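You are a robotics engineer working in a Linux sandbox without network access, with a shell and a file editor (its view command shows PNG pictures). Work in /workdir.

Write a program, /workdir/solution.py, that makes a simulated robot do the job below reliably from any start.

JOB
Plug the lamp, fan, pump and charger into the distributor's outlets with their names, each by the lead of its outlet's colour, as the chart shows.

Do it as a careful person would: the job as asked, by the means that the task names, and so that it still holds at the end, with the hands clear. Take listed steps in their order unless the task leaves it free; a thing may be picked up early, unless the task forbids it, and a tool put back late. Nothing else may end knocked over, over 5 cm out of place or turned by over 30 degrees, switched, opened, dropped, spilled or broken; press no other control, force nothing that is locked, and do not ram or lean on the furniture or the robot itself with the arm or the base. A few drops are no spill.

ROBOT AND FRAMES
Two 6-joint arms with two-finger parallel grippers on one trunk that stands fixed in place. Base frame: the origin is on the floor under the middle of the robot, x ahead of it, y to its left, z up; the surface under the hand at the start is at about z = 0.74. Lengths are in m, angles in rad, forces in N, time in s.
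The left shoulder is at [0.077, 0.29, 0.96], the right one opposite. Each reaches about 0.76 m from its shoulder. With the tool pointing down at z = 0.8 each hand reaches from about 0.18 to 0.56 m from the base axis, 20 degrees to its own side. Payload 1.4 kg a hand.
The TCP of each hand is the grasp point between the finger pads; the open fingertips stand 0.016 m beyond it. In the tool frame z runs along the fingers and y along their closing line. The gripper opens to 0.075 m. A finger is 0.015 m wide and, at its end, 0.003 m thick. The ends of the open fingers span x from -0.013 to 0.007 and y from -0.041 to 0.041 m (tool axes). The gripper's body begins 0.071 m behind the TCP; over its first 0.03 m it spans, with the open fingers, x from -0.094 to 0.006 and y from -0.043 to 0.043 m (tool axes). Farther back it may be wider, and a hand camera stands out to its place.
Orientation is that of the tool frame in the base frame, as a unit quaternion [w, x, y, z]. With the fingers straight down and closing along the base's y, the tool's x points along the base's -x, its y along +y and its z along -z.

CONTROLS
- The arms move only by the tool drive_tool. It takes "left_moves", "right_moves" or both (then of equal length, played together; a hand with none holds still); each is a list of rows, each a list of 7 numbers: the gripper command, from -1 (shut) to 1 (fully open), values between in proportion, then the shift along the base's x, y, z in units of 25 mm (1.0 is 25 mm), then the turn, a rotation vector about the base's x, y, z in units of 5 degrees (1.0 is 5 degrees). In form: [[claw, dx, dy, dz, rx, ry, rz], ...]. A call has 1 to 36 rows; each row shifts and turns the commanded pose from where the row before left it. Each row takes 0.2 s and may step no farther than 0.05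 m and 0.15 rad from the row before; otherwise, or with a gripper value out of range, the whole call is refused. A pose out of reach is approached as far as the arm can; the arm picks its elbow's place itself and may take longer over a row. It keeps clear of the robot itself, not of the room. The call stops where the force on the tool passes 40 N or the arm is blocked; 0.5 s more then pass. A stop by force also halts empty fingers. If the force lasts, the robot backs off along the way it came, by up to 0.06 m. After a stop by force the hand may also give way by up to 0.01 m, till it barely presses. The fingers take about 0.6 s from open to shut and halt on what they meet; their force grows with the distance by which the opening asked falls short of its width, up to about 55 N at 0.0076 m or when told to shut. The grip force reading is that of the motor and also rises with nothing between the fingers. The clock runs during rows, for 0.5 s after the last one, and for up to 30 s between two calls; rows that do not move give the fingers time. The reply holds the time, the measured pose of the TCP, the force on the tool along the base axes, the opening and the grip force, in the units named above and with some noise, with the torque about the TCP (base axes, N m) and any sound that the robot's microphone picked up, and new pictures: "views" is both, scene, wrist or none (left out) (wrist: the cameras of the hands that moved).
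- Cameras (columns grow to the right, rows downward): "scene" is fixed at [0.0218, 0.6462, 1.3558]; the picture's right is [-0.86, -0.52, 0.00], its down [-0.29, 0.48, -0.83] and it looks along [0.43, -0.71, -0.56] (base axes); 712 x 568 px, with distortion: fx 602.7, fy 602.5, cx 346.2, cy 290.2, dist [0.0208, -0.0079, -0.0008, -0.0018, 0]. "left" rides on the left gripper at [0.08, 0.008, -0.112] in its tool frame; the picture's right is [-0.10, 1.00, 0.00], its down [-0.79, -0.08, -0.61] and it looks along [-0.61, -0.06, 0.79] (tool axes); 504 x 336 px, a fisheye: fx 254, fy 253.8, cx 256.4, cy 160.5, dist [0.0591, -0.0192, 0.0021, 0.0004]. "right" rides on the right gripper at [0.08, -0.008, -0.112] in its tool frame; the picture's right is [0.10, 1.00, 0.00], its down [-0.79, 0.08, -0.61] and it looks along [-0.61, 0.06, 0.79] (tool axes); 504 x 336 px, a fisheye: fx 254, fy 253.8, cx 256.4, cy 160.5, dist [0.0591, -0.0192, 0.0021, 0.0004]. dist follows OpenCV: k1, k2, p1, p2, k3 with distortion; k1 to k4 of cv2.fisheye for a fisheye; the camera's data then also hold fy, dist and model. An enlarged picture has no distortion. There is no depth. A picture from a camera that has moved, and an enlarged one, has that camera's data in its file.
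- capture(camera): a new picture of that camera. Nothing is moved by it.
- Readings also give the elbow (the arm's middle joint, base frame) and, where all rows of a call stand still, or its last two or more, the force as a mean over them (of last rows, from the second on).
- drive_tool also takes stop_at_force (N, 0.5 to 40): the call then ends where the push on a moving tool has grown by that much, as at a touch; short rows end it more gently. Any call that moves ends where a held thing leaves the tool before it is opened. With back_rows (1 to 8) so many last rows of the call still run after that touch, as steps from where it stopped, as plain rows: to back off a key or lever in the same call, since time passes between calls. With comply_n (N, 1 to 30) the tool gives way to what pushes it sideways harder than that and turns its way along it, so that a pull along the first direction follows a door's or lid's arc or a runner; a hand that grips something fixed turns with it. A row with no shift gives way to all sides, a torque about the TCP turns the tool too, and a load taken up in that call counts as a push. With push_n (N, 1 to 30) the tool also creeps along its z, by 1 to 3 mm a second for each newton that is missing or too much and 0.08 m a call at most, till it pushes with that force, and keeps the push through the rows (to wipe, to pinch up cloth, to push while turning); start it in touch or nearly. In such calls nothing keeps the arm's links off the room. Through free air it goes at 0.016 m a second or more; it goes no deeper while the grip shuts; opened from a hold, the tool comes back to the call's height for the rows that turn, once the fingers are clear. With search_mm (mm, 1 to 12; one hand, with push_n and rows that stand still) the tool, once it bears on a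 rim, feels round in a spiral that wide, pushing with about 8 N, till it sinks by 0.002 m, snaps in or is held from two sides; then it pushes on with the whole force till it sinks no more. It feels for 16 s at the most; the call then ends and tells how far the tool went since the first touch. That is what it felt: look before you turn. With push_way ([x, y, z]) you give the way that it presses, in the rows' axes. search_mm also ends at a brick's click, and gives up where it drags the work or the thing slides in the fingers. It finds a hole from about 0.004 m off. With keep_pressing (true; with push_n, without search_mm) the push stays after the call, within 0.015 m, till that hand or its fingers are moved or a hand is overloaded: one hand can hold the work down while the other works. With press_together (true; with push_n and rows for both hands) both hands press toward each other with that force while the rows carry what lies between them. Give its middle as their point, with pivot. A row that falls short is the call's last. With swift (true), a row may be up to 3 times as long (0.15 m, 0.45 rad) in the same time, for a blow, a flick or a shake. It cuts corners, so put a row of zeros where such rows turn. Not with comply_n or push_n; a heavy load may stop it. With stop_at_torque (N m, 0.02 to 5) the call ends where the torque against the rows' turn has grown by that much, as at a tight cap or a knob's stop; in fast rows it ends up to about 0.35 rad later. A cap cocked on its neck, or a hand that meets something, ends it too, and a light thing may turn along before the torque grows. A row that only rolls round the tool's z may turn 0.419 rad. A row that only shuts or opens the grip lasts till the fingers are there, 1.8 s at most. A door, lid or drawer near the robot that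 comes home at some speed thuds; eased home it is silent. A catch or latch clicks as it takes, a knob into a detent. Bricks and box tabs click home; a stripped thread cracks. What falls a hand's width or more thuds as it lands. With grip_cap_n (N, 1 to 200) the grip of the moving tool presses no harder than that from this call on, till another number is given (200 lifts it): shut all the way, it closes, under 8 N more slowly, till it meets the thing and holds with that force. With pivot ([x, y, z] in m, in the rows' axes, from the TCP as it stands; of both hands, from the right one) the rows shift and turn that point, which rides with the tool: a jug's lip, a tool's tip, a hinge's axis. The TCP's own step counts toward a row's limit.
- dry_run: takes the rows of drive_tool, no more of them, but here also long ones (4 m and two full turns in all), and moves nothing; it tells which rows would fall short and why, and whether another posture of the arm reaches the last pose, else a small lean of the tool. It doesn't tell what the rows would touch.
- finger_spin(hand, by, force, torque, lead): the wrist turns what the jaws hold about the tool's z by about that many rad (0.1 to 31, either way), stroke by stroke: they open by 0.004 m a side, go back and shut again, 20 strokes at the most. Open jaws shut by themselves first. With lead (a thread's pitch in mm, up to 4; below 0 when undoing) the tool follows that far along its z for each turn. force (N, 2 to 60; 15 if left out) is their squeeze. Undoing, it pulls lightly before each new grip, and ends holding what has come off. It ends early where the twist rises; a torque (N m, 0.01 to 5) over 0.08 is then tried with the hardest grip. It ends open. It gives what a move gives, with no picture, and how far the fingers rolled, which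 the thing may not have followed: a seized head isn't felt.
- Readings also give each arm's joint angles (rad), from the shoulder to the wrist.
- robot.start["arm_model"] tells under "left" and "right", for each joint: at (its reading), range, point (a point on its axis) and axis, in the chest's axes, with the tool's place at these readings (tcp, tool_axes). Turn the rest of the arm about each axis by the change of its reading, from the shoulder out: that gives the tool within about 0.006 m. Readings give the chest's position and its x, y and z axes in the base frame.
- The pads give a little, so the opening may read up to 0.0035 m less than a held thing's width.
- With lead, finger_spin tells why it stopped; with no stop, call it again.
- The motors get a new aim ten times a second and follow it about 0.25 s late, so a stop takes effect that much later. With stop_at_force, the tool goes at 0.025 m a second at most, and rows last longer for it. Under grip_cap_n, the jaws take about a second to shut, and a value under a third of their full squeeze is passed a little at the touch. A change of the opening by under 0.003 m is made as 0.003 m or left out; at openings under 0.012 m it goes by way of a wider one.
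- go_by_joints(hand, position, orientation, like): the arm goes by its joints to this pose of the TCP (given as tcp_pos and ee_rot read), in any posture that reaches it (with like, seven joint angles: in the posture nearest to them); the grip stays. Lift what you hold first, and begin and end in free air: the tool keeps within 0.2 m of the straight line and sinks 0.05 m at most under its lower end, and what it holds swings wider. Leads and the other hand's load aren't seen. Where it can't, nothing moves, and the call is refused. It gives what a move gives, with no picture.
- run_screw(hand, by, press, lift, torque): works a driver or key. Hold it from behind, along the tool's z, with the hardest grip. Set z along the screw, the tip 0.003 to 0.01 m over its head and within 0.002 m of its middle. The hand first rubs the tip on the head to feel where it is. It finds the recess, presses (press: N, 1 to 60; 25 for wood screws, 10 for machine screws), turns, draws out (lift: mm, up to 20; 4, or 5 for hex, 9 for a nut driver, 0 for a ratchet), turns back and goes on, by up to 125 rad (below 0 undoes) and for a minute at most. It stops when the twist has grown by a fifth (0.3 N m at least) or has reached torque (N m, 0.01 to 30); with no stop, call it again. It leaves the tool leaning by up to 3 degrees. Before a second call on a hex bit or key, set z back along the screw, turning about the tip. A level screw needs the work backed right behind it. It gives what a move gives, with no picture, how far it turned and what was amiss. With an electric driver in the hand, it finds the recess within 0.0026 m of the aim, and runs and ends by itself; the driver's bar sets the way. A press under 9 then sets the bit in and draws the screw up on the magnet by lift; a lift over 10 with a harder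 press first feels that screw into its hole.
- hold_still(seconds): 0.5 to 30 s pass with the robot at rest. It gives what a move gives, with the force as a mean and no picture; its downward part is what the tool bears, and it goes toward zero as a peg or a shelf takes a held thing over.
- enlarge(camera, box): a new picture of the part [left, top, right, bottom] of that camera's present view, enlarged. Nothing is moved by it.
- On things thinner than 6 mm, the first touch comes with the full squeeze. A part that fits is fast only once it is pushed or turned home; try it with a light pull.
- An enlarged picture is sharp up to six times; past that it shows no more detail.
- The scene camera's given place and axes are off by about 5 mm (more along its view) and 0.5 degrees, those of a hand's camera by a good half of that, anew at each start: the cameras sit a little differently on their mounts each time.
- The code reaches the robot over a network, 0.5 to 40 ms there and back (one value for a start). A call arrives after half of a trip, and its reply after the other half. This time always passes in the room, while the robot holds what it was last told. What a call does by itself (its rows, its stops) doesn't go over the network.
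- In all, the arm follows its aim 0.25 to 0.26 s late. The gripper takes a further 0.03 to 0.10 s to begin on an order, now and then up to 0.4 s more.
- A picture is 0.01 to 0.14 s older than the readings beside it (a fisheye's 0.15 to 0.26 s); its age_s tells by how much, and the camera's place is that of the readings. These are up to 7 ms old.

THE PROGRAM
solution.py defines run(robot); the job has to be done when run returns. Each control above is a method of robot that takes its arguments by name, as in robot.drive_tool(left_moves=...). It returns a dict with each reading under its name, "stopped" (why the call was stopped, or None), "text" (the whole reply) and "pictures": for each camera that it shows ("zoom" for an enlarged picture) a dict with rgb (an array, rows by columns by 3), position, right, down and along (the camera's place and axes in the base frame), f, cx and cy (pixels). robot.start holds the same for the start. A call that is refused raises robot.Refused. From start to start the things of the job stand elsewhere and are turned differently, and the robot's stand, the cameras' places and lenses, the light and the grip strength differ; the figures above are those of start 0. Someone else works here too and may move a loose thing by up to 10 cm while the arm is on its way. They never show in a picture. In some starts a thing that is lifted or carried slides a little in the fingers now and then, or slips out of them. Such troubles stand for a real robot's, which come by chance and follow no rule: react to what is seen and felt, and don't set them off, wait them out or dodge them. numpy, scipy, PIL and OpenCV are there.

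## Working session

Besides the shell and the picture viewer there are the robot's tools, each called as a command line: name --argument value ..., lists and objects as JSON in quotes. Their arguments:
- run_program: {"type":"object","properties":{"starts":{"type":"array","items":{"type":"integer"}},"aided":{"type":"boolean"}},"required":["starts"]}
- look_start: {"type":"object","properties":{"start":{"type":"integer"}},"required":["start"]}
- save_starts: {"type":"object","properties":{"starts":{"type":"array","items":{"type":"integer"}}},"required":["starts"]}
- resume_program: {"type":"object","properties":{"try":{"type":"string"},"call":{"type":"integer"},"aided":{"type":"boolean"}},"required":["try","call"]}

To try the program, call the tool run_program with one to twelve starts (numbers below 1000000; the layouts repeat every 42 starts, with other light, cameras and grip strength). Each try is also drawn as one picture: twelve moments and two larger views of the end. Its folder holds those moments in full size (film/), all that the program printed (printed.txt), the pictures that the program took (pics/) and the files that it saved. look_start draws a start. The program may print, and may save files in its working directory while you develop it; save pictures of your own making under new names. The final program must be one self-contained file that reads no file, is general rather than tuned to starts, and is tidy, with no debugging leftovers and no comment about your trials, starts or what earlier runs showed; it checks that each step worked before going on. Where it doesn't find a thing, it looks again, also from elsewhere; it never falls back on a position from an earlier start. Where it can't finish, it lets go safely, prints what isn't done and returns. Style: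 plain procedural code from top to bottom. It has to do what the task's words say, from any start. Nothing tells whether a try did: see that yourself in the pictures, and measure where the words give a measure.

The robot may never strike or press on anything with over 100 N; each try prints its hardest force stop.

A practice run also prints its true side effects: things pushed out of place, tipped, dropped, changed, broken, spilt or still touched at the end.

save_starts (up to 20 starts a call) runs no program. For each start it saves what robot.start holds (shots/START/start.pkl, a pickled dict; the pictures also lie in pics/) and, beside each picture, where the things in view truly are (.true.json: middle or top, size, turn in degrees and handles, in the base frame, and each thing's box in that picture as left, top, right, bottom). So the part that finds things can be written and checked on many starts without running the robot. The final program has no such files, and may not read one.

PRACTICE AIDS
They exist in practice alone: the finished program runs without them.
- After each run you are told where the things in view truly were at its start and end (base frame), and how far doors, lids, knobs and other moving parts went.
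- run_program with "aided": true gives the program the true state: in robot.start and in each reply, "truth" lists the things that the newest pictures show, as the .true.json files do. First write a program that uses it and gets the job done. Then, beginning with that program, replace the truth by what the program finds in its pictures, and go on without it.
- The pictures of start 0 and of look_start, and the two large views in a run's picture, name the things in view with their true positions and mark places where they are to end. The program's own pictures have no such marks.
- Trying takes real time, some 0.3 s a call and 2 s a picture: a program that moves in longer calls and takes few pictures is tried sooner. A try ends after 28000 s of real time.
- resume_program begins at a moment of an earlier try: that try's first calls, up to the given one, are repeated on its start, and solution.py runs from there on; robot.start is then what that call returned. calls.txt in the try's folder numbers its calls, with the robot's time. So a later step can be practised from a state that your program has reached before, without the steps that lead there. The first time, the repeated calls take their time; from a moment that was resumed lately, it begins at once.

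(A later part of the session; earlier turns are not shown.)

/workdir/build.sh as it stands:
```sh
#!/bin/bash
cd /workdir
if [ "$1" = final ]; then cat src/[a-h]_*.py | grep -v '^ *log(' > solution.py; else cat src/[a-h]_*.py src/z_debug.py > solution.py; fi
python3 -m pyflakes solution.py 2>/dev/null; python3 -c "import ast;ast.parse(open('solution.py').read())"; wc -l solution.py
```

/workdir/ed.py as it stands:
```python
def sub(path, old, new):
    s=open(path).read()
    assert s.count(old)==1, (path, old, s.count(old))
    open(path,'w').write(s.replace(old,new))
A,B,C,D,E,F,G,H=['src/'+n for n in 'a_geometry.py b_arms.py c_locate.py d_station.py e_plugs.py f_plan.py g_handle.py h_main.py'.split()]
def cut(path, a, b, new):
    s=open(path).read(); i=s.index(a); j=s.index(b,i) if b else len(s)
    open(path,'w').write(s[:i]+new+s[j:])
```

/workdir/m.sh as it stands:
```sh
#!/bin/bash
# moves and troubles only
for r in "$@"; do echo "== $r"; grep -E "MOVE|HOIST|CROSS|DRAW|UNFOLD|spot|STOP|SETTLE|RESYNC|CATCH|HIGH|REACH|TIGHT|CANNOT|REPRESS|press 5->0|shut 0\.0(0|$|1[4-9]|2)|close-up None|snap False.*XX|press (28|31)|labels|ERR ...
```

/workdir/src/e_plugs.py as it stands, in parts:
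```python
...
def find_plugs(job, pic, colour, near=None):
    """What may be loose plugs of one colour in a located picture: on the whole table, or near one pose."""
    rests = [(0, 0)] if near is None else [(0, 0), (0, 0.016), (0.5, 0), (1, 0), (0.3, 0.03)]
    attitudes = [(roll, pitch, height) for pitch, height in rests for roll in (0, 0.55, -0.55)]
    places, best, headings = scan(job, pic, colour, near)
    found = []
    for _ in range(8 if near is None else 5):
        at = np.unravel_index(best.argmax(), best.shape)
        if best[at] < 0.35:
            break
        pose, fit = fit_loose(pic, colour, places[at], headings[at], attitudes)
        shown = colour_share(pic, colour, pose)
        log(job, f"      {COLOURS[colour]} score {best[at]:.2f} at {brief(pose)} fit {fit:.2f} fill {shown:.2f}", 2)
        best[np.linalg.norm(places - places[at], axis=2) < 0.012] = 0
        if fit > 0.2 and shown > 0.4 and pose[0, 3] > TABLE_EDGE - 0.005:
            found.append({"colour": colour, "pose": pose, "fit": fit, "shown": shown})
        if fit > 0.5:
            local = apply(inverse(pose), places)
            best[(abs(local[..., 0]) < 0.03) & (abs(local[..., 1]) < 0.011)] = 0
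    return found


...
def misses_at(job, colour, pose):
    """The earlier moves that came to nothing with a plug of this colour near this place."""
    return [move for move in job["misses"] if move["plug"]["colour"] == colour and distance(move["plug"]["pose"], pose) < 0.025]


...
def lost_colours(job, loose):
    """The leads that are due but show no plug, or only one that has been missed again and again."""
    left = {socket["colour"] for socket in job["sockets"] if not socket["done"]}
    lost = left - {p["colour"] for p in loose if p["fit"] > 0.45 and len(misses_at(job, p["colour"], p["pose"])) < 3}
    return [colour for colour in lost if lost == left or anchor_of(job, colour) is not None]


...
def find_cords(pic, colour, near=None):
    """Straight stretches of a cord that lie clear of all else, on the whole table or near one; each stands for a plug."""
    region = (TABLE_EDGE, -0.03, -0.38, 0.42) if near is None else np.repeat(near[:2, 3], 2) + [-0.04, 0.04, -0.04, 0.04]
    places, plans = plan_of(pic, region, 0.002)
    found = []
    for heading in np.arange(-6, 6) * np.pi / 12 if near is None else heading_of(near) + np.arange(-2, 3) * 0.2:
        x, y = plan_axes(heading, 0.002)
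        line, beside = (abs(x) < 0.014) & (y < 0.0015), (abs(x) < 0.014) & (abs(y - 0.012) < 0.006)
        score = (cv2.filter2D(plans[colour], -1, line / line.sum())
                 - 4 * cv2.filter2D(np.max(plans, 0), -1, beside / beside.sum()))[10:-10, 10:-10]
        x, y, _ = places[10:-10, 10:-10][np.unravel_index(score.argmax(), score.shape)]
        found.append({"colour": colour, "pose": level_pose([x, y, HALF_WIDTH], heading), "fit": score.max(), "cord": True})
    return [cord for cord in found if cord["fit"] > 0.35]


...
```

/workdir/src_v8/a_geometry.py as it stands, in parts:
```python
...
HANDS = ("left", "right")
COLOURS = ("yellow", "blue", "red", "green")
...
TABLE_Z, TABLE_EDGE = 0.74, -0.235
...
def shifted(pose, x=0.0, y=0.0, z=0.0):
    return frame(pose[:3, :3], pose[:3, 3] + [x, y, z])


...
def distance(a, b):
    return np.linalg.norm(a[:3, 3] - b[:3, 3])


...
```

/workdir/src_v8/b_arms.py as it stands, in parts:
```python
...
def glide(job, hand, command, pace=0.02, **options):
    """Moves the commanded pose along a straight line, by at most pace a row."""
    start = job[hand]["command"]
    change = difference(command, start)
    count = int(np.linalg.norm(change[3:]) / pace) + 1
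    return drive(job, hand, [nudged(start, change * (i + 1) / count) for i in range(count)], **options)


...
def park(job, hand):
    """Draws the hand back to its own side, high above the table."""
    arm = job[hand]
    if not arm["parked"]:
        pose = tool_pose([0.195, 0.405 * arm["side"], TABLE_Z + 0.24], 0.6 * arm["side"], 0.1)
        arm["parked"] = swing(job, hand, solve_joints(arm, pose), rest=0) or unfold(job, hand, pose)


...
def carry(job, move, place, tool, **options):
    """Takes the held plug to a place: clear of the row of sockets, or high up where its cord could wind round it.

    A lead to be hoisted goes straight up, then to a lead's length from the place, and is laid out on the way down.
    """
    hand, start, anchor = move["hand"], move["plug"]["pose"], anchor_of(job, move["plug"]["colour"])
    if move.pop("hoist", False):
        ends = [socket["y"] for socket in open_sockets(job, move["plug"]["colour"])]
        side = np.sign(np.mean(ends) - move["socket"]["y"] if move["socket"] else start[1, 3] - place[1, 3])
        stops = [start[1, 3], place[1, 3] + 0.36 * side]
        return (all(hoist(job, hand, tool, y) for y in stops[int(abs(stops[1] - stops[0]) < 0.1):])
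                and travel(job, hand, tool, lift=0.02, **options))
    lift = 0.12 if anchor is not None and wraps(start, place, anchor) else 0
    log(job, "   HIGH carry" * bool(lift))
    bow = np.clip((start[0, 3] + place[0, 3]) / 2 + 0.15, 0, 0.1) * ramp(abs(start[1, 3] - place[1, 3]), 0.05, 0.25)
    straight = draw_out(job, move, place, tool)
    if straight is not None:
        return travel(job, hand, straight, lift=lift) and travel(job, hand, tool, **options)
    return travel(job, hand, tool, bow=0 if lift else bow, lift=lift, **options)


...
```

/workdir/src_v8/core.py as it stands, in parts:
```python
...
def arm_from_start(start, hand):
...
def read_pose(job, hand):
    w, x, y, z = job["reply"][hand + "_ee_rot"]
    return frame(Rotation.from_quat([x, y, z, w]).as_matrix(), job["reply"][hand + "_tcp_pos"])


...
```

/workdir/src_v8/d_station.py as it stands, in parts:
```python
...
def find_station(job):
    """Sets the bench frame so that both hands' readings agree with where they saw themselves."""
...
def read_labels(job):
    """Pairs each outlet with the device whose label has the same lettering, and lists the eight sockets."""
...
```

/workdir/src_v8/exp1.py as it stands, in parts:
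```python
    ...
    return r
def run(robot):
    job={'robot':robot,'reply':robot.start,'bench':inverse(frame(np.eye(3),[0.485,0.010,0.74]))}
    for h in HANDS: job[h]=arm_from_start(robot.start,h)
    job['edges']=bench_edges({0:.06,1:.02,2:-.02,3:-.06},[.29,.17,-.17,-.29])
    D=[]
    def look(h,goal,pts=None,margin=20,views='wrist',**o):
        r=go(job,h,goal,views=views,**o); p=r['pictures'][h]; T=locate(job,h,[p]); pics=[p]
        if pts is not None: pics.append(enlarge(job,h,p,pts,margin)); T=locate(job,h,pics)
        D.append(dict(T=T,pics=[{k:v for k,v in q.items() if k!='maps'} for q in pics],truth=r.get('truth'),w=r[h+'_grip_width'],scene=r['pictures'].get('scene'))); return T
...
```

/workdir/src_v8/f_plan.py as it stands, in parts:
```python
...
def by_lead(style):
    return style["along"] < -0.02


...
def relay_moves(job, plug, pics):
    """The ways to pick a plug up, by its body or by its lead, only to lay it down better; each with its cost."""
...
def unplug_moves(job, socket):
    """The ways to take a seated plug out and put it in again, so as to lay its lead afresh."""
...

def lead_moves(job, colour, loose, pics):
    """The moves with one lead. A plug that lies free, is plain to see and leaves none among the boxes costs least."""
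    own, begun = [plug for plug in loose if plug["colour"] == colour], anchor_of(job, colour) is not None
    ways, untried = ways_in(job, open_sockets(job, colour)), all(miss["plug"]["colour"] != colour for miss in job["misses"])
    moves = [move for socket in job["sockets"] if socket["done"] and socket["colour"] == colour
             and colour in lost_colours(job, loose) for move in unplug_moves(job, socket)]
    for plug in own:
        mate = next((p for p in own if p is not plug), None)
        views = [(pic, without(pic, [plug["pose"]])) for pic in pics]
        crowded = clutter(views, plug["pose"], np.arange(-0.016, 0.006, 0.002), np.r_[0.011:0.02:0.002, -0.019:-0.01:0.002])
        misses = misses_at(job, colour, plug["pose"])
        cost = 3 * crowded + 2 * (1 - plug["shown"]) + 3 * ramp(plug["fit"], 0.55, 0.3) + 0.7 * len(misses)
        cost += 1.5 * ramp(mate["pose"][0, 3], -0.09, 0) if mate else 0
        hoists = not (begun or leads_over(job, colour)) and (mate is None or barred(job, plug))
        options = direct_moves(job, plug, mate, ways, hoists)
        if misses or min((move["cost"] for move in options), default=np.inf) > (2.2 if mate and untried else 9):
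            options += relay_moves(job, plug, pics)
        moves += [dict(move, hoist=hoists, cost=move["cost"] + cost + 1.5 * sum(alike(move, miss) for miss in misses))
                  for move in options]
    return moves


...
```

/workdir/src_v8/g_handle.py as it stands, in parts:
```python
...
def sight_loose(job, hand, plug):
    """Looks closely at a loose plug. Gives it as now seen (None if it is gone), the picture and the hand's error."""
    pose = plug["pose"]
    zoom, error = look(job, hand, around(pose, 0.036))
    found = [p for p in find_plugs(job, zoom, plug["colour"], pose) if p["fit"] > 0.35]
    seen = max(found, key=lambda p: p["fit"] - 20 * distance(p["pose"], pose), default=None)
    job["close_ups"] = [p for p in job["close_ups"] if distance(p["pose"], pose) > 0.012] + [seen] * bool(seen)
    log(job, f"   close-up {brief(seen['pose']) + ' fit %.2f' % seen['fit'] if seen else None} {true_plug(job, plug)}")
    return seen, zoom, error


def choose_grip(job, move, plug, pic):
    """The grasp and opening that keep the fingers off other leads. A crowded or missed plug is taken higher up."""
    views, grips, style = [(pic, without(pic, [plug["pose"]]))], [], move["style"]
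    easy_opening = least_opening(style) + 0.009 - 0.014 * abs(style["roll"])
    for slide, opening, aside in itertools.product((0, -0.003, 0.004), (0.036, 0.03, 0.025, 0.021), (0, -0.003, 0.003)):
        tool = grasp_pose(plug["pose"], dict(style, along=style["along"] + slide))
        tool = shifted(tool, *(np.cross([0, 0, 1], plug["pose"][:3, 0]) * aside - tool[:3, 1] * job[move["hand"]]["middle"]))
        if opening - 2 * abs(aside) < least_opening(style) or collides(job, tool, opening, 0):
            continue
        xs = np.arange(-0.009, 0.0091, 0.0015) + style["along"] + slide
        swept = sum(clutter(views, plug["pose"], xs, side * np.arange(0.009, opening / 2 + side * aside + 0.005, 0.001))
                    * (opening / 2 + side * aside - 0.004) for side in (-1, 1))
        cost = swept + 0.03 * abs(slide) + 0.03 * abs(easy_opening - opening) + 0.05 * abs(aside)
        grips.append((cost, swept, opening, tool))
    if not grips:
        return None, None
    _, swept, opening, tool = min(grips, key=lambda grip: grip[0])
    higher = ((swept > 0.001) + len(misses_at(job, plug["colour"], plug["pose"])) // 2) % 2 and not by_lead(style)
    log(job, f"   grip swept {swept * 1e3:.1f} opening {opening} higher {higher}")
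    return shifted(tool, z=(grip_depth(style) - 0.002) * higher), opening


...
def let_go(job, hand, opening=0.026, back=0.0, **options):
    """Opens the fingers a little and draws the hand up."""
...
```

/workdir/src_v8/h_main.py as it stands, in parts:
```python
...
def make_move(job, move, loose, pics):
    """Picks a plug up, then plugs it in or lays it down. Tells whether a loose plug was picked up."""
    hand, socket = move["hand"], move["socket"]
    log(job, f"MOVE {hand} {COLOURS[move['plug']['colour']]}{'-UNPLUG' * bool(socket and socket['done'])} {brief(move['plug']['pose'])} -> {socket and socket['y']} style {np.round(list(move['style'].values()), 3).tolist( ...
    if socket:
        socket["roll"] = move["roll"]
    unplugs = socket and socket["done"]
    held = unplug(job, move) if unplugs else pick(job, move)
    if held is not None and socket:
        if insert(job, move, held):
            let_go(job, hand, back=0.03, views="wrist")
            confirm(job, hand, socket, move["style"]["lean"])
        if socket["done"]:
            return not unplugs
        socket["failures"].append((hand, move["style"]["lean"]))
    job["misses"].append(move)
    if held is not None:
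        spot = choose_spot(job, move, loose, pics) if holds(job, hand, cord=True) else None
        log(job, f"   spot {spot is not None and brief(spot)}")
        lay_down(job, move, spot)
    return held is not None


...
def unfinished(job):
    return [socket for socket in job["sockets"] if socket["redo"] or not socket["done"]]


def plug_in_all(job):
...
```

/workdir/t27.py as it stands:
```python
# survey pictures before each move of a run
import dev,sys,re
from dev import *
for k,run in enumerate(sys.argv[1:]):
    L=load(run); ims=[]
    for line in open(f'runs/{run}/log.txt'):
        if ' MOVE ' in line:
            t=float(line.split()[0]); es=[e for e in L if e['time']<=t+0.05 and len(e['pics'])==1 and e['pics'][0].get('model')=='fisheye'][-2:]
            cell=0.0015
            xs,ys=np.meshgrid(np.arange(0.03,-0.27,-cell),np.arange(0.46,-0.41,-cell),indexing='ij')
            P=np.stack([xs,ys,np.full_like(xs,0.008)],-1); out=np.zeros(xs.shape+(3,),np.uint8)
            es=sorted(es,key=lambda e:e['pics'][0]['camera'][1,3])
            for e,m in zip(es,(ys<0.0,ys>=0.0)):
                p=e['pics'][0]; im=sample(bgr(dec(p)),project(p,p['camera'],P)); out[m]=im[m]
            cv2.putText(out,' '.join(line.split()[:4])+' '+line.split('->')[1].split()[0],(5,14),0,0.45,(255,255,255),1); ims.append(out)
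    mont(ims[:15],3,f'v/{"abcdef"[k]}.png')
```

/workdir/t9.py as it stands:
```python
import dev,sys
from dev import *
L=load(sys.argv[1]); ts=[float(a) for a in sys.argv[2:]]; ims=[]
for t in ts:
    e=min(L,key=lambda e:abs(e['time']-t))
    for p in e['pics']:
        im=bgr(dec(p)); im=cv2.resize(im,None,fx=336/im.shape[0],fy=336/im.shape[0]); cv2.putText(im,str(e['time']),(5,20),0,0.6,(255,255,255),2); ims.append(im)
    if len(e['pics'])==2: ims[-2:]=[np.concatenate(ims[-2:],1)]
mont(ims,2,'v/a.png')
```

View /workdir/v/a.png

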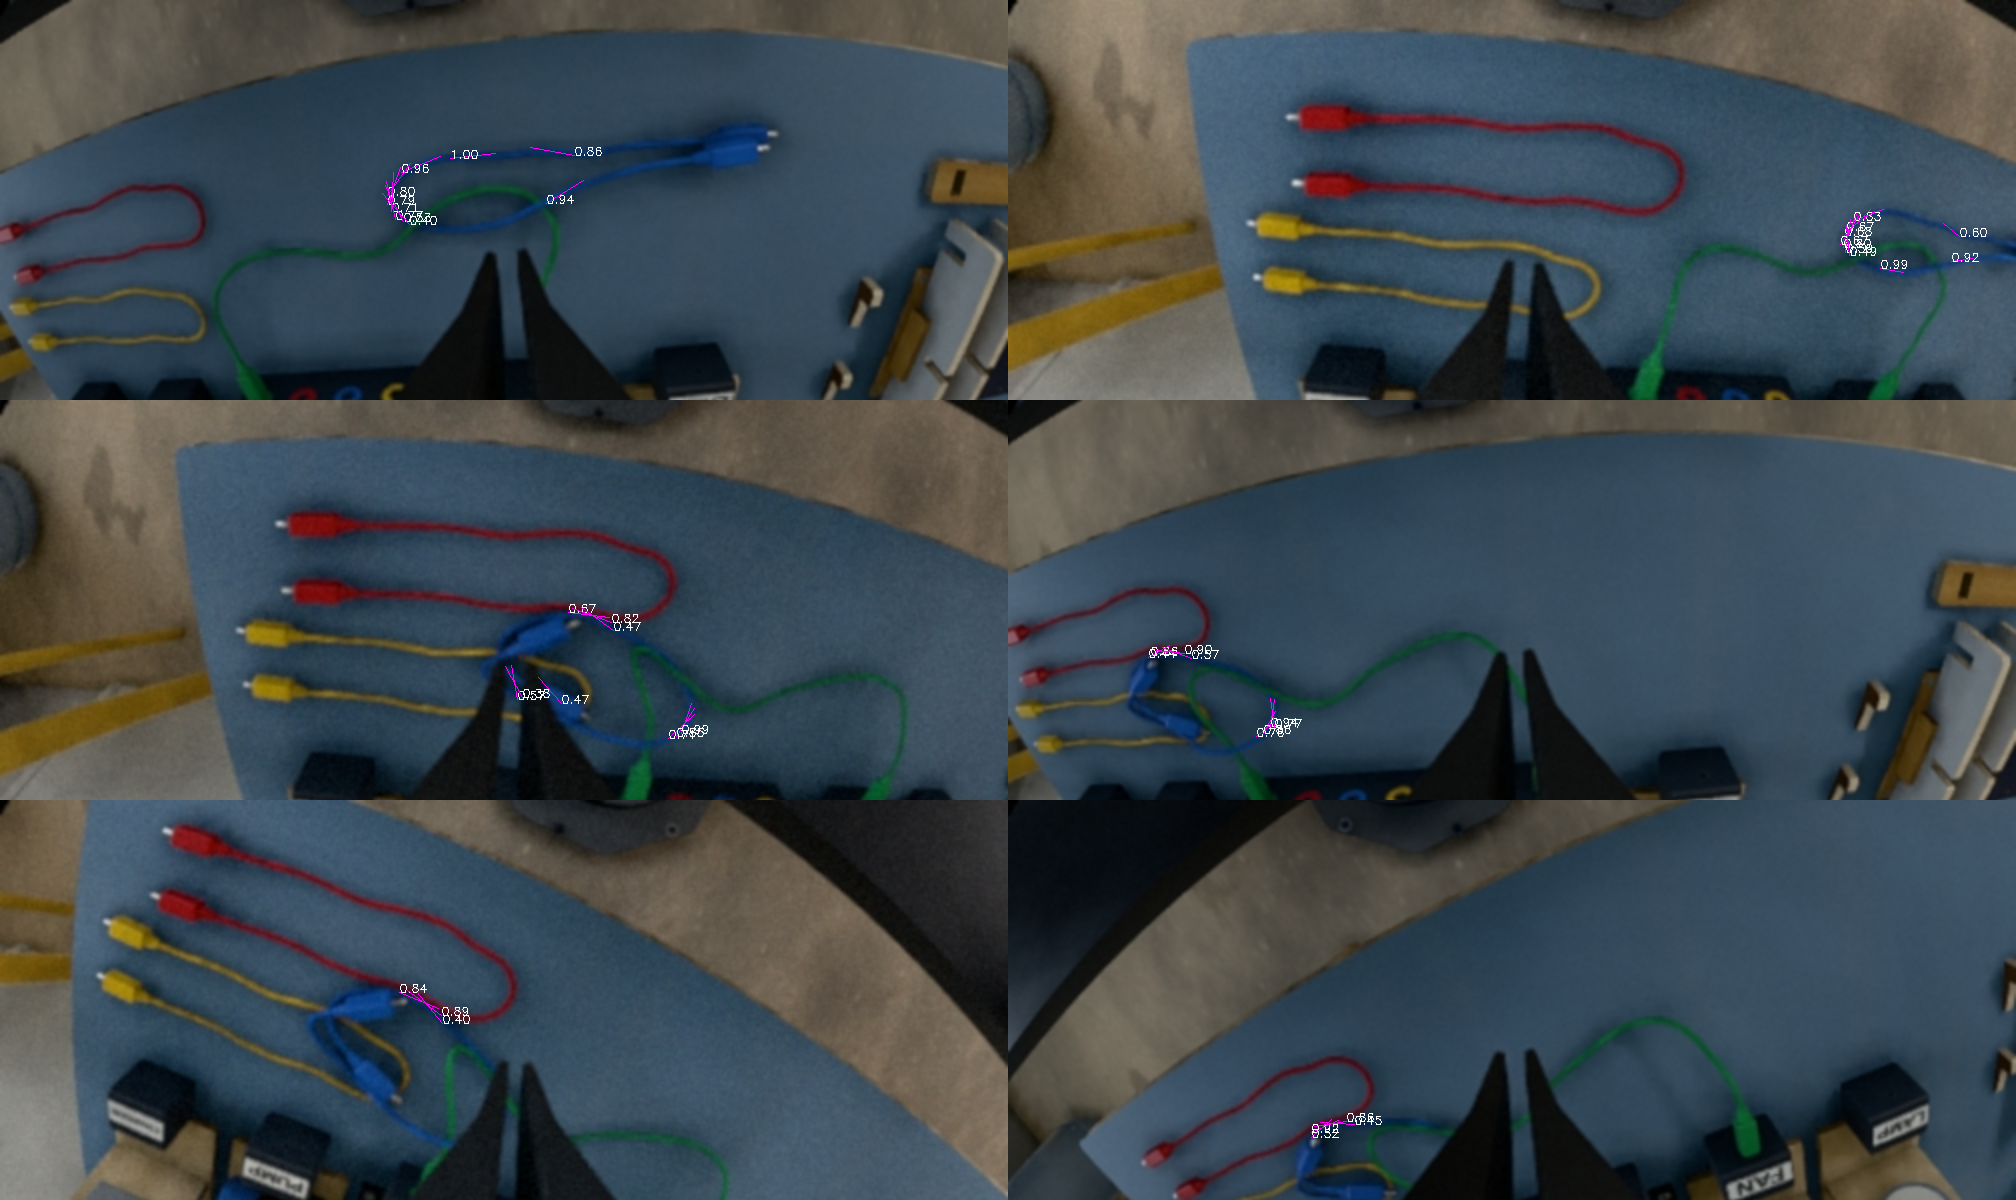

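```bash
cd /workdir && python3 - <<'EOF'
from ed import *
sub(G, '''    found = [p for p in find_plugs(job, zoom, plug["colour"], pose) if p["fit"] > 0.35]
    seen = max(found, key=lambda p: p["fit"] - 20 * distance(p["pose"], pose), default=None)
''', '''    found = find_cords(zoom, plug["colour"], pose) if "cord" in plug else find_plugs(job, zoom, plug["colour"], pose)
    seen = max((p for p in found if p["fit"] > 0.35), key=lambda p: p["fit"] - 20 * distance(p["pose"], pose), default=None)
''')
sub(G, '''+ [seen] * bool(seen)''', '''+ [seen] * bool(seen and "cord" not in seen)''')
sub(G, '''    higher = ((swept > 0.001) + len(misses_at(job, plug["colour"], plug["pose"])) // 2) % 2 and not by_lead(style)
''', '''    higher = ((swept > 0.001) + len(misses_at(job, plug["colour"], plug["pose"])) // 2) % 2 and not (by_lead(style) or "cord" in plug)
''')
sub(F, '''def lead_moves(job, colour, loose, pics):''', '''def cord_moves(job, colour, own, pics):
    """The ways to take a loose lead by its cord, best near a plug, so as to hoist it and lay it out afresh."""
    def cost(cord):
        from_plug = min((distance(cord["pose"], plug["pose"]) for plug in own), default=0)
        return 3 * (1 - cord["fit"]) + 10 * abs(from_plug - 0.05) + len(misses_at(job, colour, cord["pose"]))

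    cords = sorted((cord for pic in pics for cord in find_cords(pic, colour)), key=cost)[:6]
    return [dict(move, hoist=True, cost=move["cost"] + cost(cord)) for cord in cords for move in relay_moves(job, cord, [])]


def in_a_heap(job, colour, own):
    """Whether a loose lead shows no plug, or the last two tries at its plugs left the hand empty."""
    last = [miss for miss in job["misses"] if miss["plug"]["colour"] == colour][-2:]
    return not own or sum(miss["empty"] and "cord" not in miss["plug"] for miss in last) == 2


def lead_moves(job, colour, loose, pics):''')
sub(F, '''             and colour in lost_colours(job, loose) for move in unplug_moves(job, socket)]
''', '''             and colour in lost_colours(job, loose) for move in unplug_moves(job, socket)]
    if not begun and in_a_heap(job, colour, own):
        moves = [dict(move, cost=move["cost"] - 5) for move in cord_moves(job, colour, own, pics)]
''')
sub(H, '''    job["misses"].append(move)
''', '''    job["misses"].append(dict(move, empty=held is None))
''')
sub(B, '''        side = np.sign(np.mean(ends) - move["socket"]["y"] if move["socket"] else start[1, 3] - place[1, 3])
''', '''        side = np.sign(np.mean(ends) - move["socket"]["y"] if move["socket"] else 0.04 - place[1, 3])
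''')
EOF
./build.sh; awk '$2+0>403 && $2+0<406' runs/028_start70/calls.txt | cut -c1-100 | head; head -3 runs/028_start70/calls.txt | cut -c1-200
```

```text
1776 solution.py
197 404.2 s drive_tool
198 404.6 s enlarge
1 2.8 s drive_tool
2 5.1 s drive_tool
3 10.2 s drive_tool
```

resume_program --try "028_start70" --call 197 --aided true

```text
start 70: the program ran to its end; ended at 1275 s after 444 calls; force stops 0; side effects: none; picture: runs/029_start70/film.png
truly, at the start (base frame, m): yellow lead middle [0.411, -0.193, 0.743]; yellow plug middle [0.38, -0.323, 0.747], turned 176.0 degrees; yellow plug middle [0.425, -0.325, 0.747], turned 176.0 degrees; green lead middle [0.396, 0.193, 0.744]; green plug middle [0.409, 0.323, 0.747], turned -14.0 degrees; green plug middle [0.452, 0.315, 0.747], turned -17.0 degrees; blue lead middle [0.342, 0.214, 0.744]; blue plug middle [0.322, 0.346, 0.747], turned 0.0 degrees; blue plug middle [0.367, 0.344, 0.747], turned -4.0 degrees; red lead middle [0.326, -0.152, 0.743]; red plug middle [0.303, -0.283, 0.747], turned 180.0 degrees; red plug middle [0.348, -0.283, 0.747], turned 180.0 degrees
truly, at the end (base frame, m): yellow lead middle [0.37, 0.182, 0.757]; yellow plug middle [0.469, 0.3, 0.776], turned -90.0 degrees; yellow plug middle [0.469, 0.07, 0.776], turned -90.0 degrees; green lead middle [0.395, 0.026, 0.774]; green plug middle [0.468, 0.179, 0.776], turned 124.0 degrees; green plug middle [0.468, -0.05, 0.776], turned -90.0 degrees; blue lead middle [0.353, -0.077, 0.753]; blue plug middle [0.469, -0.16, 0.776], turned -19.0 degrees; blue plug middle [0.468, 0.03, 0.775], turned 91.0 degrees; red lead middle [0.396, -0.113, 0.759]; red plug middle [0.469, -0.01, 0.775],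 turned -9.0 degrees; red plug middle [0.468, -0.28, 0.777], turned 89.0 degrees; step ladder middle [0.337, -0.714, 0.957], turned -90.0 degrees; walnut wedge middle [0.457, 0.455, 0.751], turned 0.0 degrees; oak guard rail middle [0.345, 0.62, 0.744], turned -90.0 degrees; white shelf strip middle [0.5, 0.53, 0.776], turned 0.0 degrees
```

```bash
cd /workdir && ./m.sh 029_start70 | head -50; rm -f v/*.png; python3 t27.py 029_start70
```

```text
== 029_start70
 404.2 RESYNC right [ 0.023 -0.052 -0.372 0.02 -0.059 0.067]
 407.1 RESYNC left [-0.031 0.094 -0.597 0.061 -0.306 0.029]
 433.0 labels (0, 2, 3, 1) margin 0.87
 468.9 TIGHT []
 479.9 CROSS yellow/blue CROSS blue/yellow CROSS blue/red
 479.9 right blue (-64,-132,7.2 h57) -> -0.17 c0.35
 493.0 close-up None
 509.1 CROSS yellow/blue CROSS blue/yellow CROSS blue/red
 521.1 right blue (-111,-154,6.9 h-75) -> -0.17 c4.39
 525.5 close-up None
 545.8 CROSS blue/red
 545.8 left blue (-131,-116,7.0 h-90) -> None c-2.05
 569.9 shut 0.0026
 571.6 spot (-140,30,7.0 h0)
 571.6 HOIST [-0.1 -0.116 0.52 ] 1.1 0
 578.6 HOIST [-0.1 0.35 0.52] 0.8 0
 611.3 CROSS blue/red CROSS red/blue
 611.3 right blue (-137,105,9.7 h148) -> -0.17 [0.0, 0.35, 0.0, -0.008] c1.39
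 704.3 right blue (-133,218,8.0 h118) -> 0.02 [0.0, 0.45, -0.3, -0.008] c1.73
 723.7 shut 0.0182
 740.6 left blue (-130,213,7.2 h125) -> 0.02 [-0.4, 0.45, 0.3, -0.008] c3.32
 768.6 shut 0.0013
 782.1 right blue (-149,213,8.7 h129) -> 0.02 [0.0, 0.45, -0.3, -0.008] c5.04
 857.2 right red (-73,215,9.1 h96) -> -0.29 [0.0, 0.55, -0.3, -0.008] c1.06
 891.2 right red (-156,183,6.5 h116) -> -0.29 [0.0, 0.55, 0.0, -0.008] c1.14
 958.6 right red (-100,141,6.0 h103) -> -0.02 c0.41
 980.9 left red (-103,141,10 h98) -> -0.02 [-0.2, ] c1.44
1028.2 press 5->0 depth 3.1 F [-2.7, 1.3, -1.2] snap False
1063.0 right yellow (-103,-332,6.2 h-93) -> 0.06 [0.0, 0.55, 0.0, -0.008] c0.87
1077.0 close-up None
1100.5 right yellow (-59,-335,6.4 h-91) -> 0.06 roll 0.2 c1.55
1121.2 HOIST [-0.1 -0.27 0.52] 0.8 0
1127.5 HOIST [-0.1 0.27 0.52] 1.4 0
1173.8 left yellow (-123,189,6.2 h76) -> 0.29 c0.02
1221.8 STOP left row 10 (left hand): the arm was blocked
1221.8 press 28.0->4.0 depth 10.5 F [1.1, -0.7, -4.9] snap True
```

View /workdir/v/a.png

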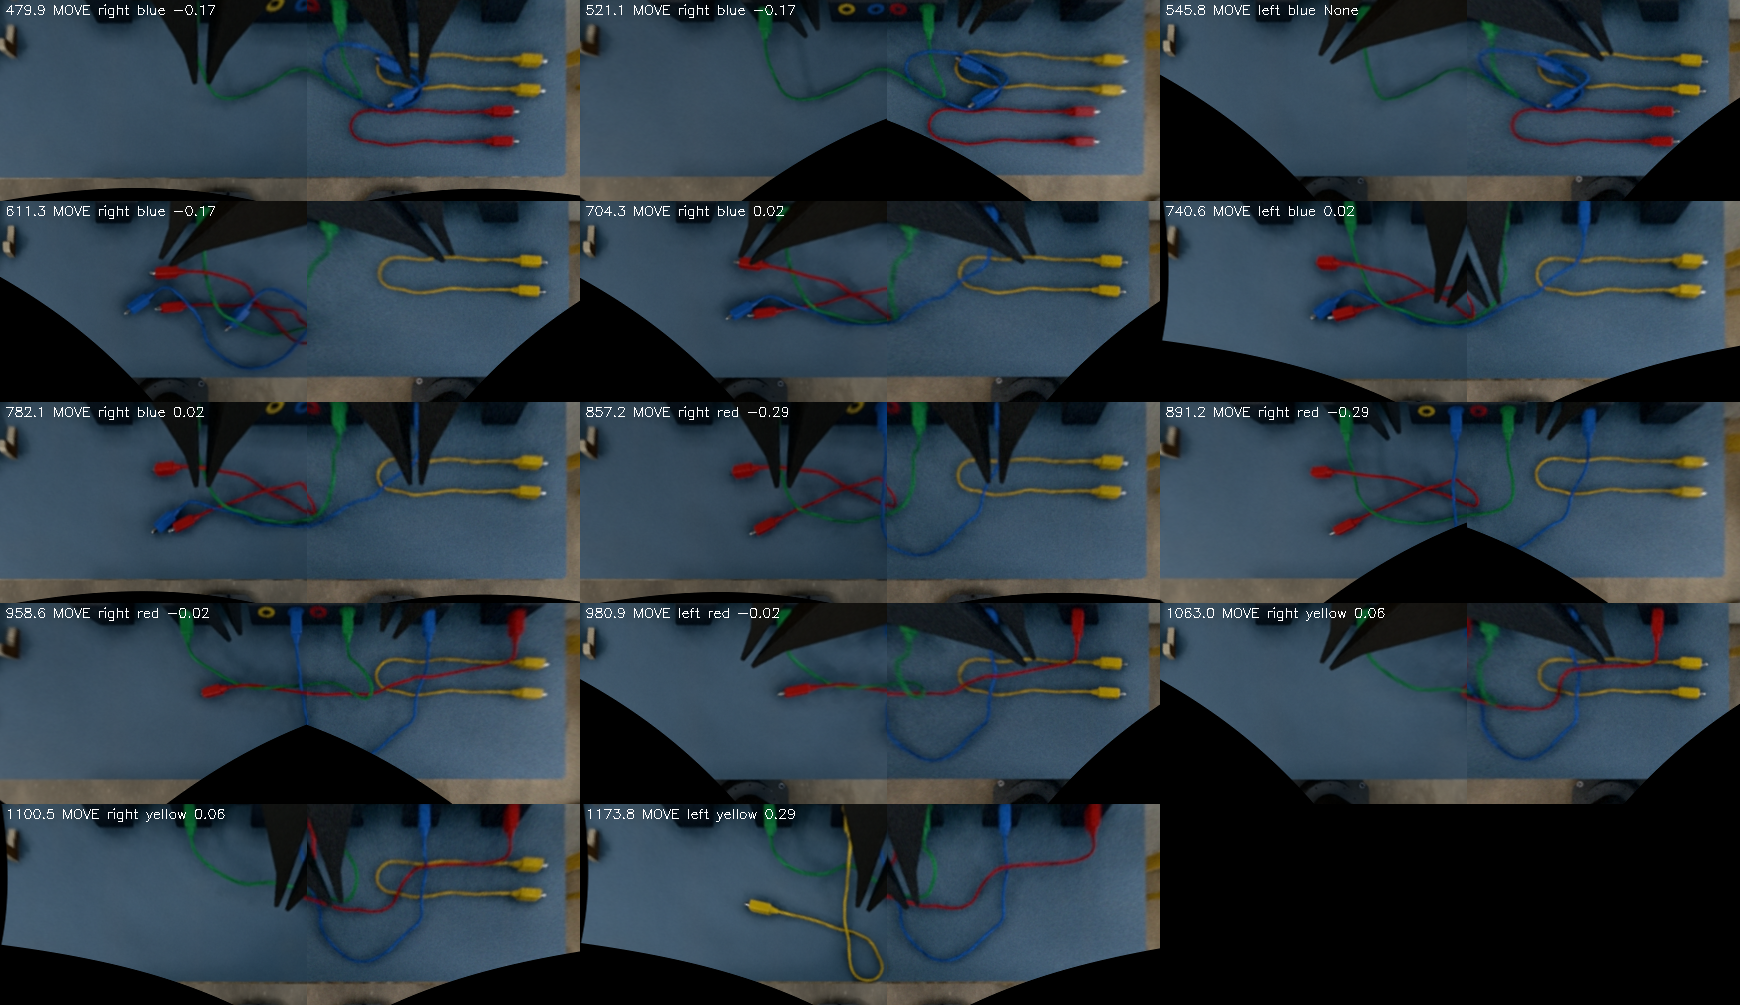

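```bash
cd /workdir && python3 - <<'EOF'
from ed import *
cut(E, '''        line, beside = (abs(x) < 0.014)''', '''        x, y, _ = places''', '''        line, strip = ((abs(x) < 0.014) & (y < width) for width in (0.0015, 0.018))
        own, others = line / line.sum() - 4 * (strip & (y > 0.006)) / strip.sum(), 8 * strip / strip.sum()
        score = sum(cv2.filter2D(plan, -1, own if i == colour else -others) for i, plan in enumerate(plans))[10:-10, 10:-10]
''')
EOF
awk '($1>857 && $1<880) || ($1>958 && $1<975) || ($1>1063 && $1<1080)' runs/029_start70/log.txt | grep -v locate | cut -c1-170; rm -f v/*.png;  python3 t9.py 029_start70 866 872 968 1077
```

```text
 857.2 MOVE right red (-73.2,215.3,9.1 h96.1 p-8.1) -> -0.29 style [0.0, 0.55, -0.3, -0.008] roll 0 cost 1.06
 862.3       red score 1.18 at (-76.7,214.8,14.5 h85.0 p-25.4) fit 0.60 fill 1.00
 862.3       red score 0.50 at (-84.0,231.7,6.5 h-39.4 p17.6) fit -0.01 fill 0.50
 862.3       red score 0.46 at (-67.9,235.0,6.9 h-139.9 p2.3) fit -0.10 fill 0.44
 862.3       red score 0.43 at (-66.4,206.9,6.8 h-58.7 p0.3) fit 0.02 fill 0.17
 862.3       red score 0.43 at (-85.1,207.5,15.6 h40.5 p-31.8) fit -0.11 fill 0.51
 862.3    close-up (-76.7,214.8,14.5 h85.0 p-25.4) fit 0.60 TRUE [0.408, 0.224, 0.754] yaw -114.0 tilt 65
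 862.3    grip swept 0.0 opening 0.025 higher 0
 958.6 MOVE right red (-100.9,141.3,6.0 h103.6 p-3.2) -> -0.02 style [0.0, 0.45, 0.0, -0.008] roll 0 cost 0.41
 963.4       red score 1.16 at (-103.3,141.9,10.4 h98.1 p-20.8) fit 0.78 fill 1.00
 963.4       red score 0.54 at (-115.0,149.3,14.2 h134.1 p-29.0) fit -0.06 fill 0.18
 963.4       red score 0.47 at (-93.3,160.6,8.9 h48.4 p-3.1) fit -0.01 fill 0.23
 963.4       red score 0.46 at (-105.9,134.2,6.7 h-102.5 p-1.1) fit -0.07 fill 0.77
 963.4       red score 0.42 at (-94.6,138.7,9.5 h-175.5 p2.6) fit -0.05 fill 0.45
 963.4    close-up (-103.3,141.9,10.4 h98.1 p-20.8) fit 0.78 TRUE [0.382, 0.149, 0.752] yaw -82.0 tilt 68
 963.4    grip swept 2.8 opening 0.021 higher True
1071.5       yellow score 1.20 at (-104.4,-334.0,5.0 h-93.6 p1.1) fit 0.84 fill 0.96
1071.5       yellow score 0.74 at (-102.7,-306.6,8.0 h86.3 p-1.4) fit 0.05 fill 0.71
1071.5       yellow score 0.44 at (-92.3,-350.7,7.5 h-61.8 p1.1) fit 0.01 fill 0.10
1071.5       yellow score 0.43 at (-118.9,-349.4,6.7 h-134.8 p0.0) fit 0.00 fill 0.12
1071.5       yellow score 0.40 at (-95.8,-339.7,8.8 h177.3 p0.2) fit 0.15 fill 0.40
1071.5    close-up (-104.4,-334.0,5.0 h-93.6 p1.1) fit 0.84 TRUE [0.38, -0.323, 0.747] yaw 176.0 tilt 90
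1071.5    grip swept 0.0 opening 0.03 higher 0
1077.0       yellow score 0.92 at (-104.0,-320.7,5.7 h-92.9 p-1.3) fit 0.24 fill 0.88
1077.0       yellow score 0.74 at (-104.7,-333.8,5.4 h-93.5 p0.7) fit 0.86 fill 0.39
1077.0       yellow score 0.41 at (-94.6,-313.4,7.1 h177.4 p-0.4) fit 0.04 fill 0.36
1077.0       yellow score 0.40 at (-115.8,-330.8,7.0 h-120.1 p0.0) fit -0.02 fill 0.18
1077.0       yellow score 0.38 at (-100.6,-331.0,12.7 h-82.4 p10.1) fit 0.01 fill 0.37
1077.0    close-up None TRUE [0.38, -0.323, 0.747] yaw 176.0 tilt 90
```

View /workdir/v/a.png

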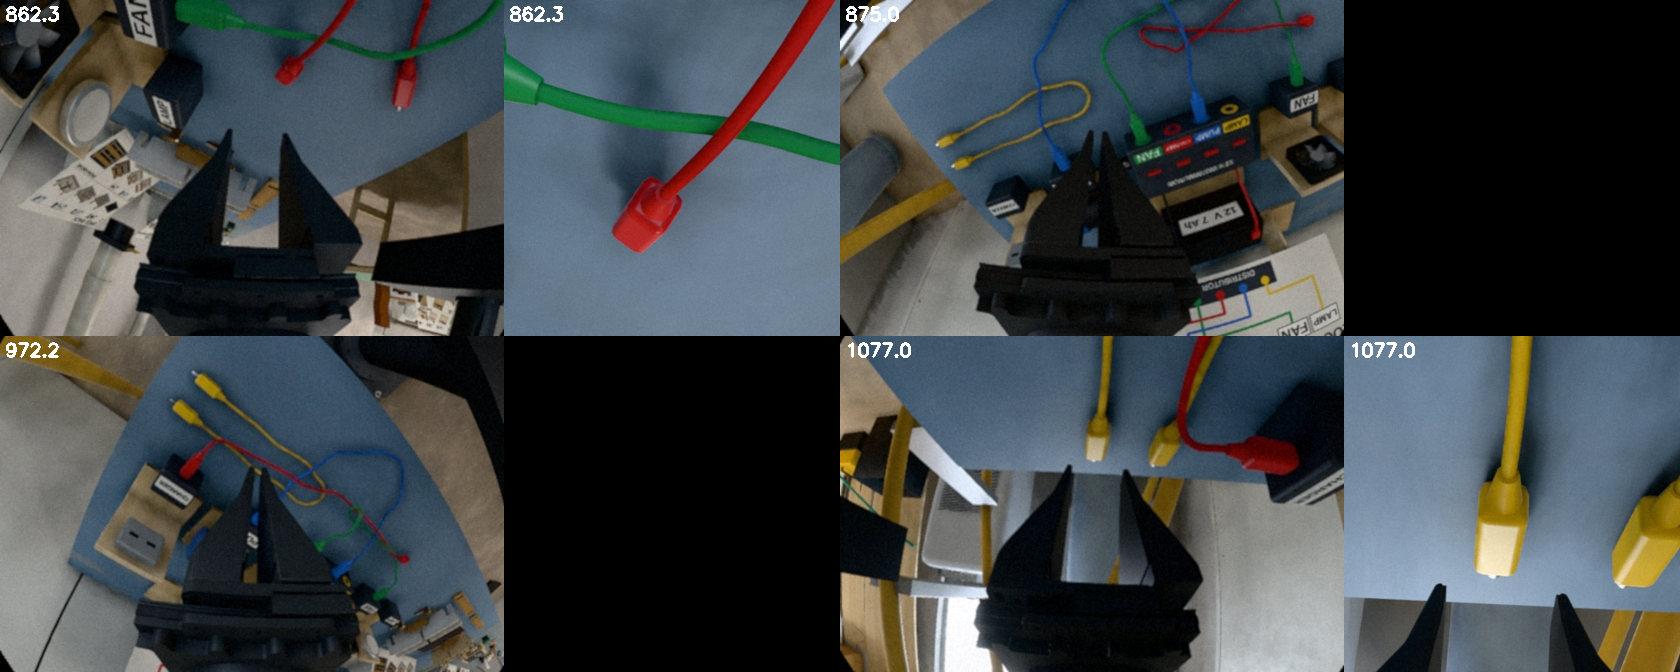

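```bash
cd /workdir && python3 - <<'EOF'
from ed import *
sub(E, '''        if fit > 0.2 and shown > 0.4 and pose[0, 3] > TABLE_EDGE - 0.005:''', '''        if (fit > 0.7 or fit > 0.2 and shown > 0.4) and pose[0, 3] > TABLE_EDGE - 0.005:''')
cut(H, '''def run(robot):''', None, '''def set_down(job, hand):
    """Lowers whatever the hand holds until it rests on something, and lets go."""
    reading = job[hand]["command"] = read_pose(job, hand)
    if job[hand]["grip"] == -1:
        glide(job, hand, shifted(reading, z=TABLE_Z + 0.02 - reading[2, 3]), stop_at_force=12)
        let_go(job, hand)


def run(robot):
    job = {"robot": robot, "reply": robot.start, "bench": shifted(np.eye(4), -1, 0, -TABLE_Z),
           "sockets": [], "misses": [], "close_ups": [], "crossings": set(), "tight": [], "setbacks": 0}
    job.update({hand: arm_from_start(robot.start, hand) for hand in HANDS})
    try:
        if find_station(job) and read_labels(job):
            plug_in_all(job)
    except (robot.Refused, np.linalg.LinAlgError) as trouble:
        print(f"Cannot go on: {trouble}")
        for hand in HANDS:
            set_down(job, hand)
    for hand in HANDS:
        park(job, hand)
    if not job["sockets"]:
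        print("Not done: the distributor and the labels could not be made out, so nothing is plugged in.")
    for socket in unfinished(job):
        print(f"Not done: the {COLOURS[socket['colour']]} lead is not fully plugged into its {socket['kind']}.")
''')
EOF
./build.sh; ls runs | grep -E "start(22|64)$"; ls shots/22 shots/22/pics; for r in $(ls runs | grep -E "start(22|64)$" | tail -1); do ./m.sh $r | head -30; cat runs/$r/printed.txt; grep bench runs/$r/log.txt; done
```

```text
1789 solution.py
013_start22
017_start22
019_start22
020_start22
023_start22
shots/22:
pics
start.pkl

shots/22/pics:
000_left.json
000_left.png
000_left.true.json
000_right.json
000_right.png
000_right.true.json
000_scene.json
000_scene.png
000_scene.true.json
== 023_start22
 22.8 labels (0, 2, 3, 1) margin 0.88
 26.6 TIGHT [(-0.17, 'right', 0.45), (-0.17, 'right', 0.55), (-0.29, 'right', 0.45), (-0.29, 'right', 0.35)]
 38.8 CROSS yellow/green CROSS green/yellow
 38.8 right red (-48,-335,6.4 h-93) -> -0.02 c1.68
 68.8 HOIST [-0.07 -0.24 0.32]
 143.6 right red (-108,-300,7.3 h-62) -> None [0.0, 0.15, -0.3, -0.008] c2.93
 171.0 close-up None
 188.8 right red (-108,-300,6.7 h-63) -> None [2.842, 0.45, -0.5, 0.0] c4.17
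 215.5 REACH right hand out of reach, approached as far as the arm can: row 1 (row 1: the arm would meet the robot's body; short by 0.01 m a
 216.2 REACH right hand out of reach, approached as far as the arm can: row 1 (row 1: the arm would meet the robot's body; short by 0.006 m 
 216.9 REACH right hand out of reach, approached as far as the arm can: row 1 (row 1: the arm would meet the robot's body; short by 0.007 m 
 216.9 SETTLE failed 3 [ 0.3 -0.8 -9.6]
 229.9 right red (-108,-300,6.9 h-63) -> None [0.0, -0.2, -0.3, -0.032] c4.92
 246.1 REACH right hand out of reach, approached as far as the arm can: row 15 (row 15: the arm would meet the robot's body; short by 0.017 
 246.1 CATCH UP right [ 0.029 0.062 -0.13 -0.006 -0.004 -0.045] ["right hand out of reach, approached as far as the arm can: row 15 (row 15:
 246.8 REACH right hand out of reach, approached as far as the arm can: row 1 (row 1: the arm would meet the robot's body; short by 0.015 m 
 246.8 RESYNC right [ 0.057 0.123 -0.258 -0.013 -0.007 -0.09 ]
 287.9 right green (-24,221,5.4 h84) -> -0.06 [0.0, 0.45, -0.3, -0.008] c1.21
 329.4 HOIST [-0.07 0.207 0.32 ]
 398.4 right green (-92,218,6.0 h70) -> 0.17 c0.31
 457.7 press 5->0 depth 5.9 F [0.1, -0.2, -0.1] snap False
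 519.6 right red-CORD (-132,-40,6.0 h15) -> None [0.0, 0.15, 0.0, 0.0] c3.50
 547.4 shut 0.0034
 549.1 spot (-80,60,7.0 h37)
 549.1 HIGH carry
 570.0 right red (-102,-202,6.0 h-79) -> -0.29 [0.0, 0.35, -0.3, -0.008] roll 0.4 c3.77
 604.2 REACH right hand out of reach, approached as far as the arm can: row 4 (row 4: the arm would meet the robot's body; short by 0.006 m 
 605.0 REACH right hand out of reach, approached as far as the arm can: row 1 (row 1: the arm would meet the robot's body; short by 0.01 m a
 605.0 SETTLE failed 2 [ -0. 0.7 -15.9]
Not done: the yellow lead is not plugged into its outlet.
Not done: the yellow lead is not plugged into its device.
Not done: the blue lead is not plugged into its outlet.
Not done: the blue lead is not plugged into its device.
Not done: the red lead is not plugged into its outlet.
Not done: the red lead is not plugged into its device.
  11.7 bench [ 0.423 -0.333  0.74 ] yaw -42.3 colours [0, 1, 2, 3]
```

View /workdir/runs/023_start22/film.png

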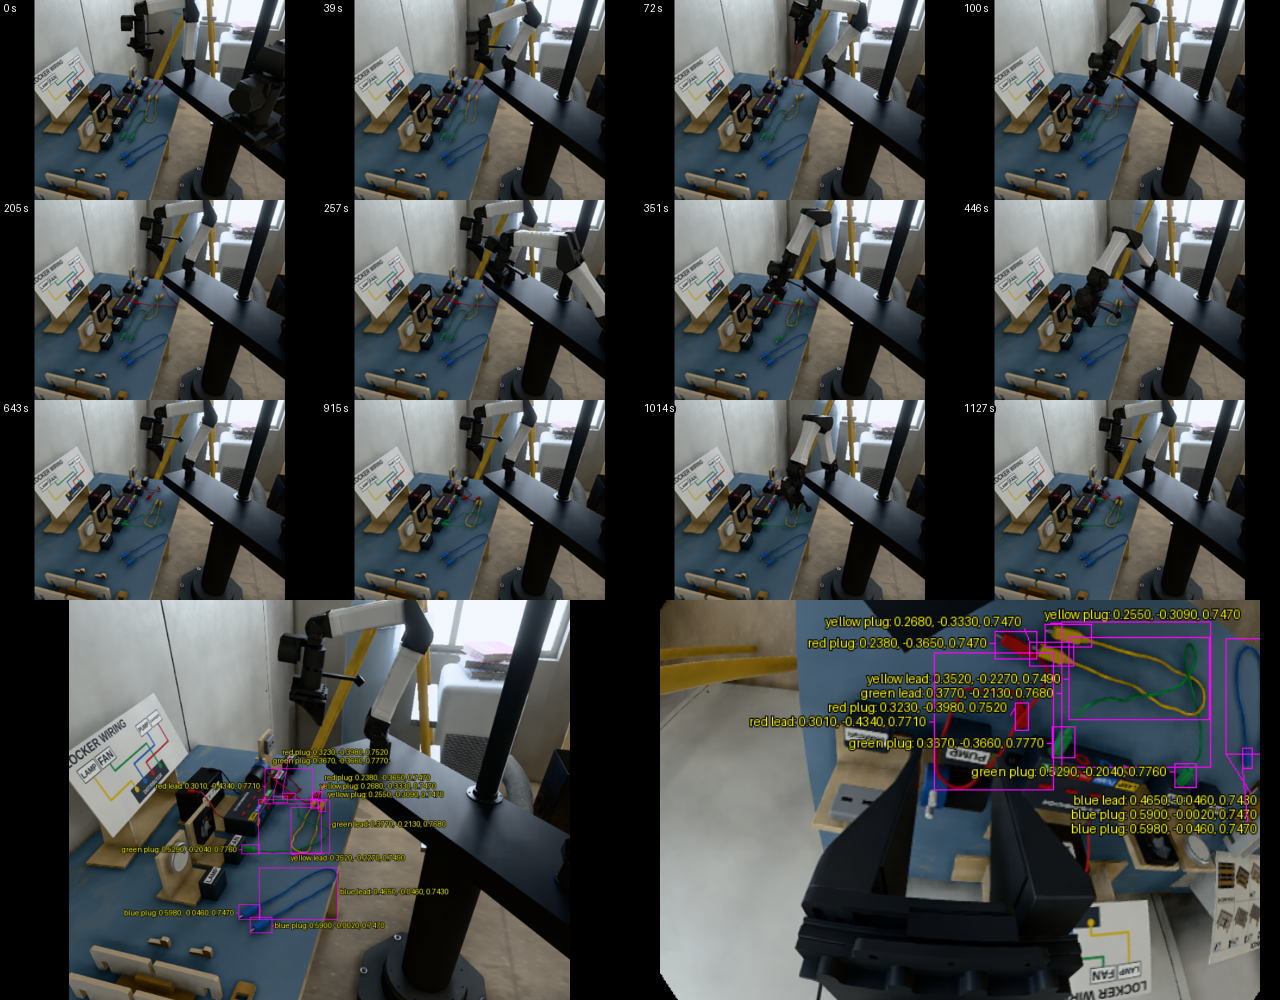

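```bash
cd /workdir && for s in $(seq 0 41); do r=$(ls runs | grep -E "start($s|$((s+42)))$" | tail -1); echo -n "$s:$(grep -m1 bench runs/$r/log.txt 2>/dev/null| sed -E 's/.*\[ ?([-0-9. ]+) 0.74 *\] yaw ([-0-9.]+).*/\1 \2/; s/ +/ /g') | "; done
```

```text
0:0.485 0.013 -0.0 | 1:0.481 0.012 -0.7 | 2:0.483 0.013 0.7 | 3:0.484 -0.029 0.0 | 4:0.483 0.006 -0.9 | 5:0.481 -0.093 0.5 | 6:0.487 -0.041 0.1 | 7:0.482 0.008 0.8 | 8:0.486 0.01 -0.4 | 9:0.482 0.007 -0.1 | 10:0.487 0.012 -1.0 | 11:0.481 -0.092 -0.6 | 12:0.536 0.007 -1.9 | 13:0.483 -0.095 -0.1 | 14:0.531 0.012 0.5 | 15:0.487 0.006 0.8 | 16:0.484 -0.04 -0.8 | 17:0.484 -0.034 2.2 | 18:0.484 0.01 0.2 | 19:0.48 0.012 0.1 | 20:0.488 0.006 -0.7 | 21:0.527 0.011 1.5 | 22:0.423 -0.333 -42.3 | 23:0.481 0.009 1.1 | 24:0.529 0.01 -0.8 | 25:0.483 0.013 0.2 | 26:0.481 0.013 0.6 | 27:0.535 0.013 0.2 | 28:0.479 0.012 0.2 | 29:0.48 0.009 -0.6 | 30:0.489 -0.038 1.1 | 31:0.486 0.015 0.7 | 32:0.487 -0.048 -1.3 | 33:0.477 0.01 1.6 | 34:0.489 0.002 -1.5 | 35:0.485 -0.034 2.1 | 36:0.486 0.015 0.3 | 37:0.483 0.011 0.3 | 38:0.486 0.011 0.4 | 39:0.485 -0.035 0.3 | 40: | 41:0.483 0.012 1.0 | 
```

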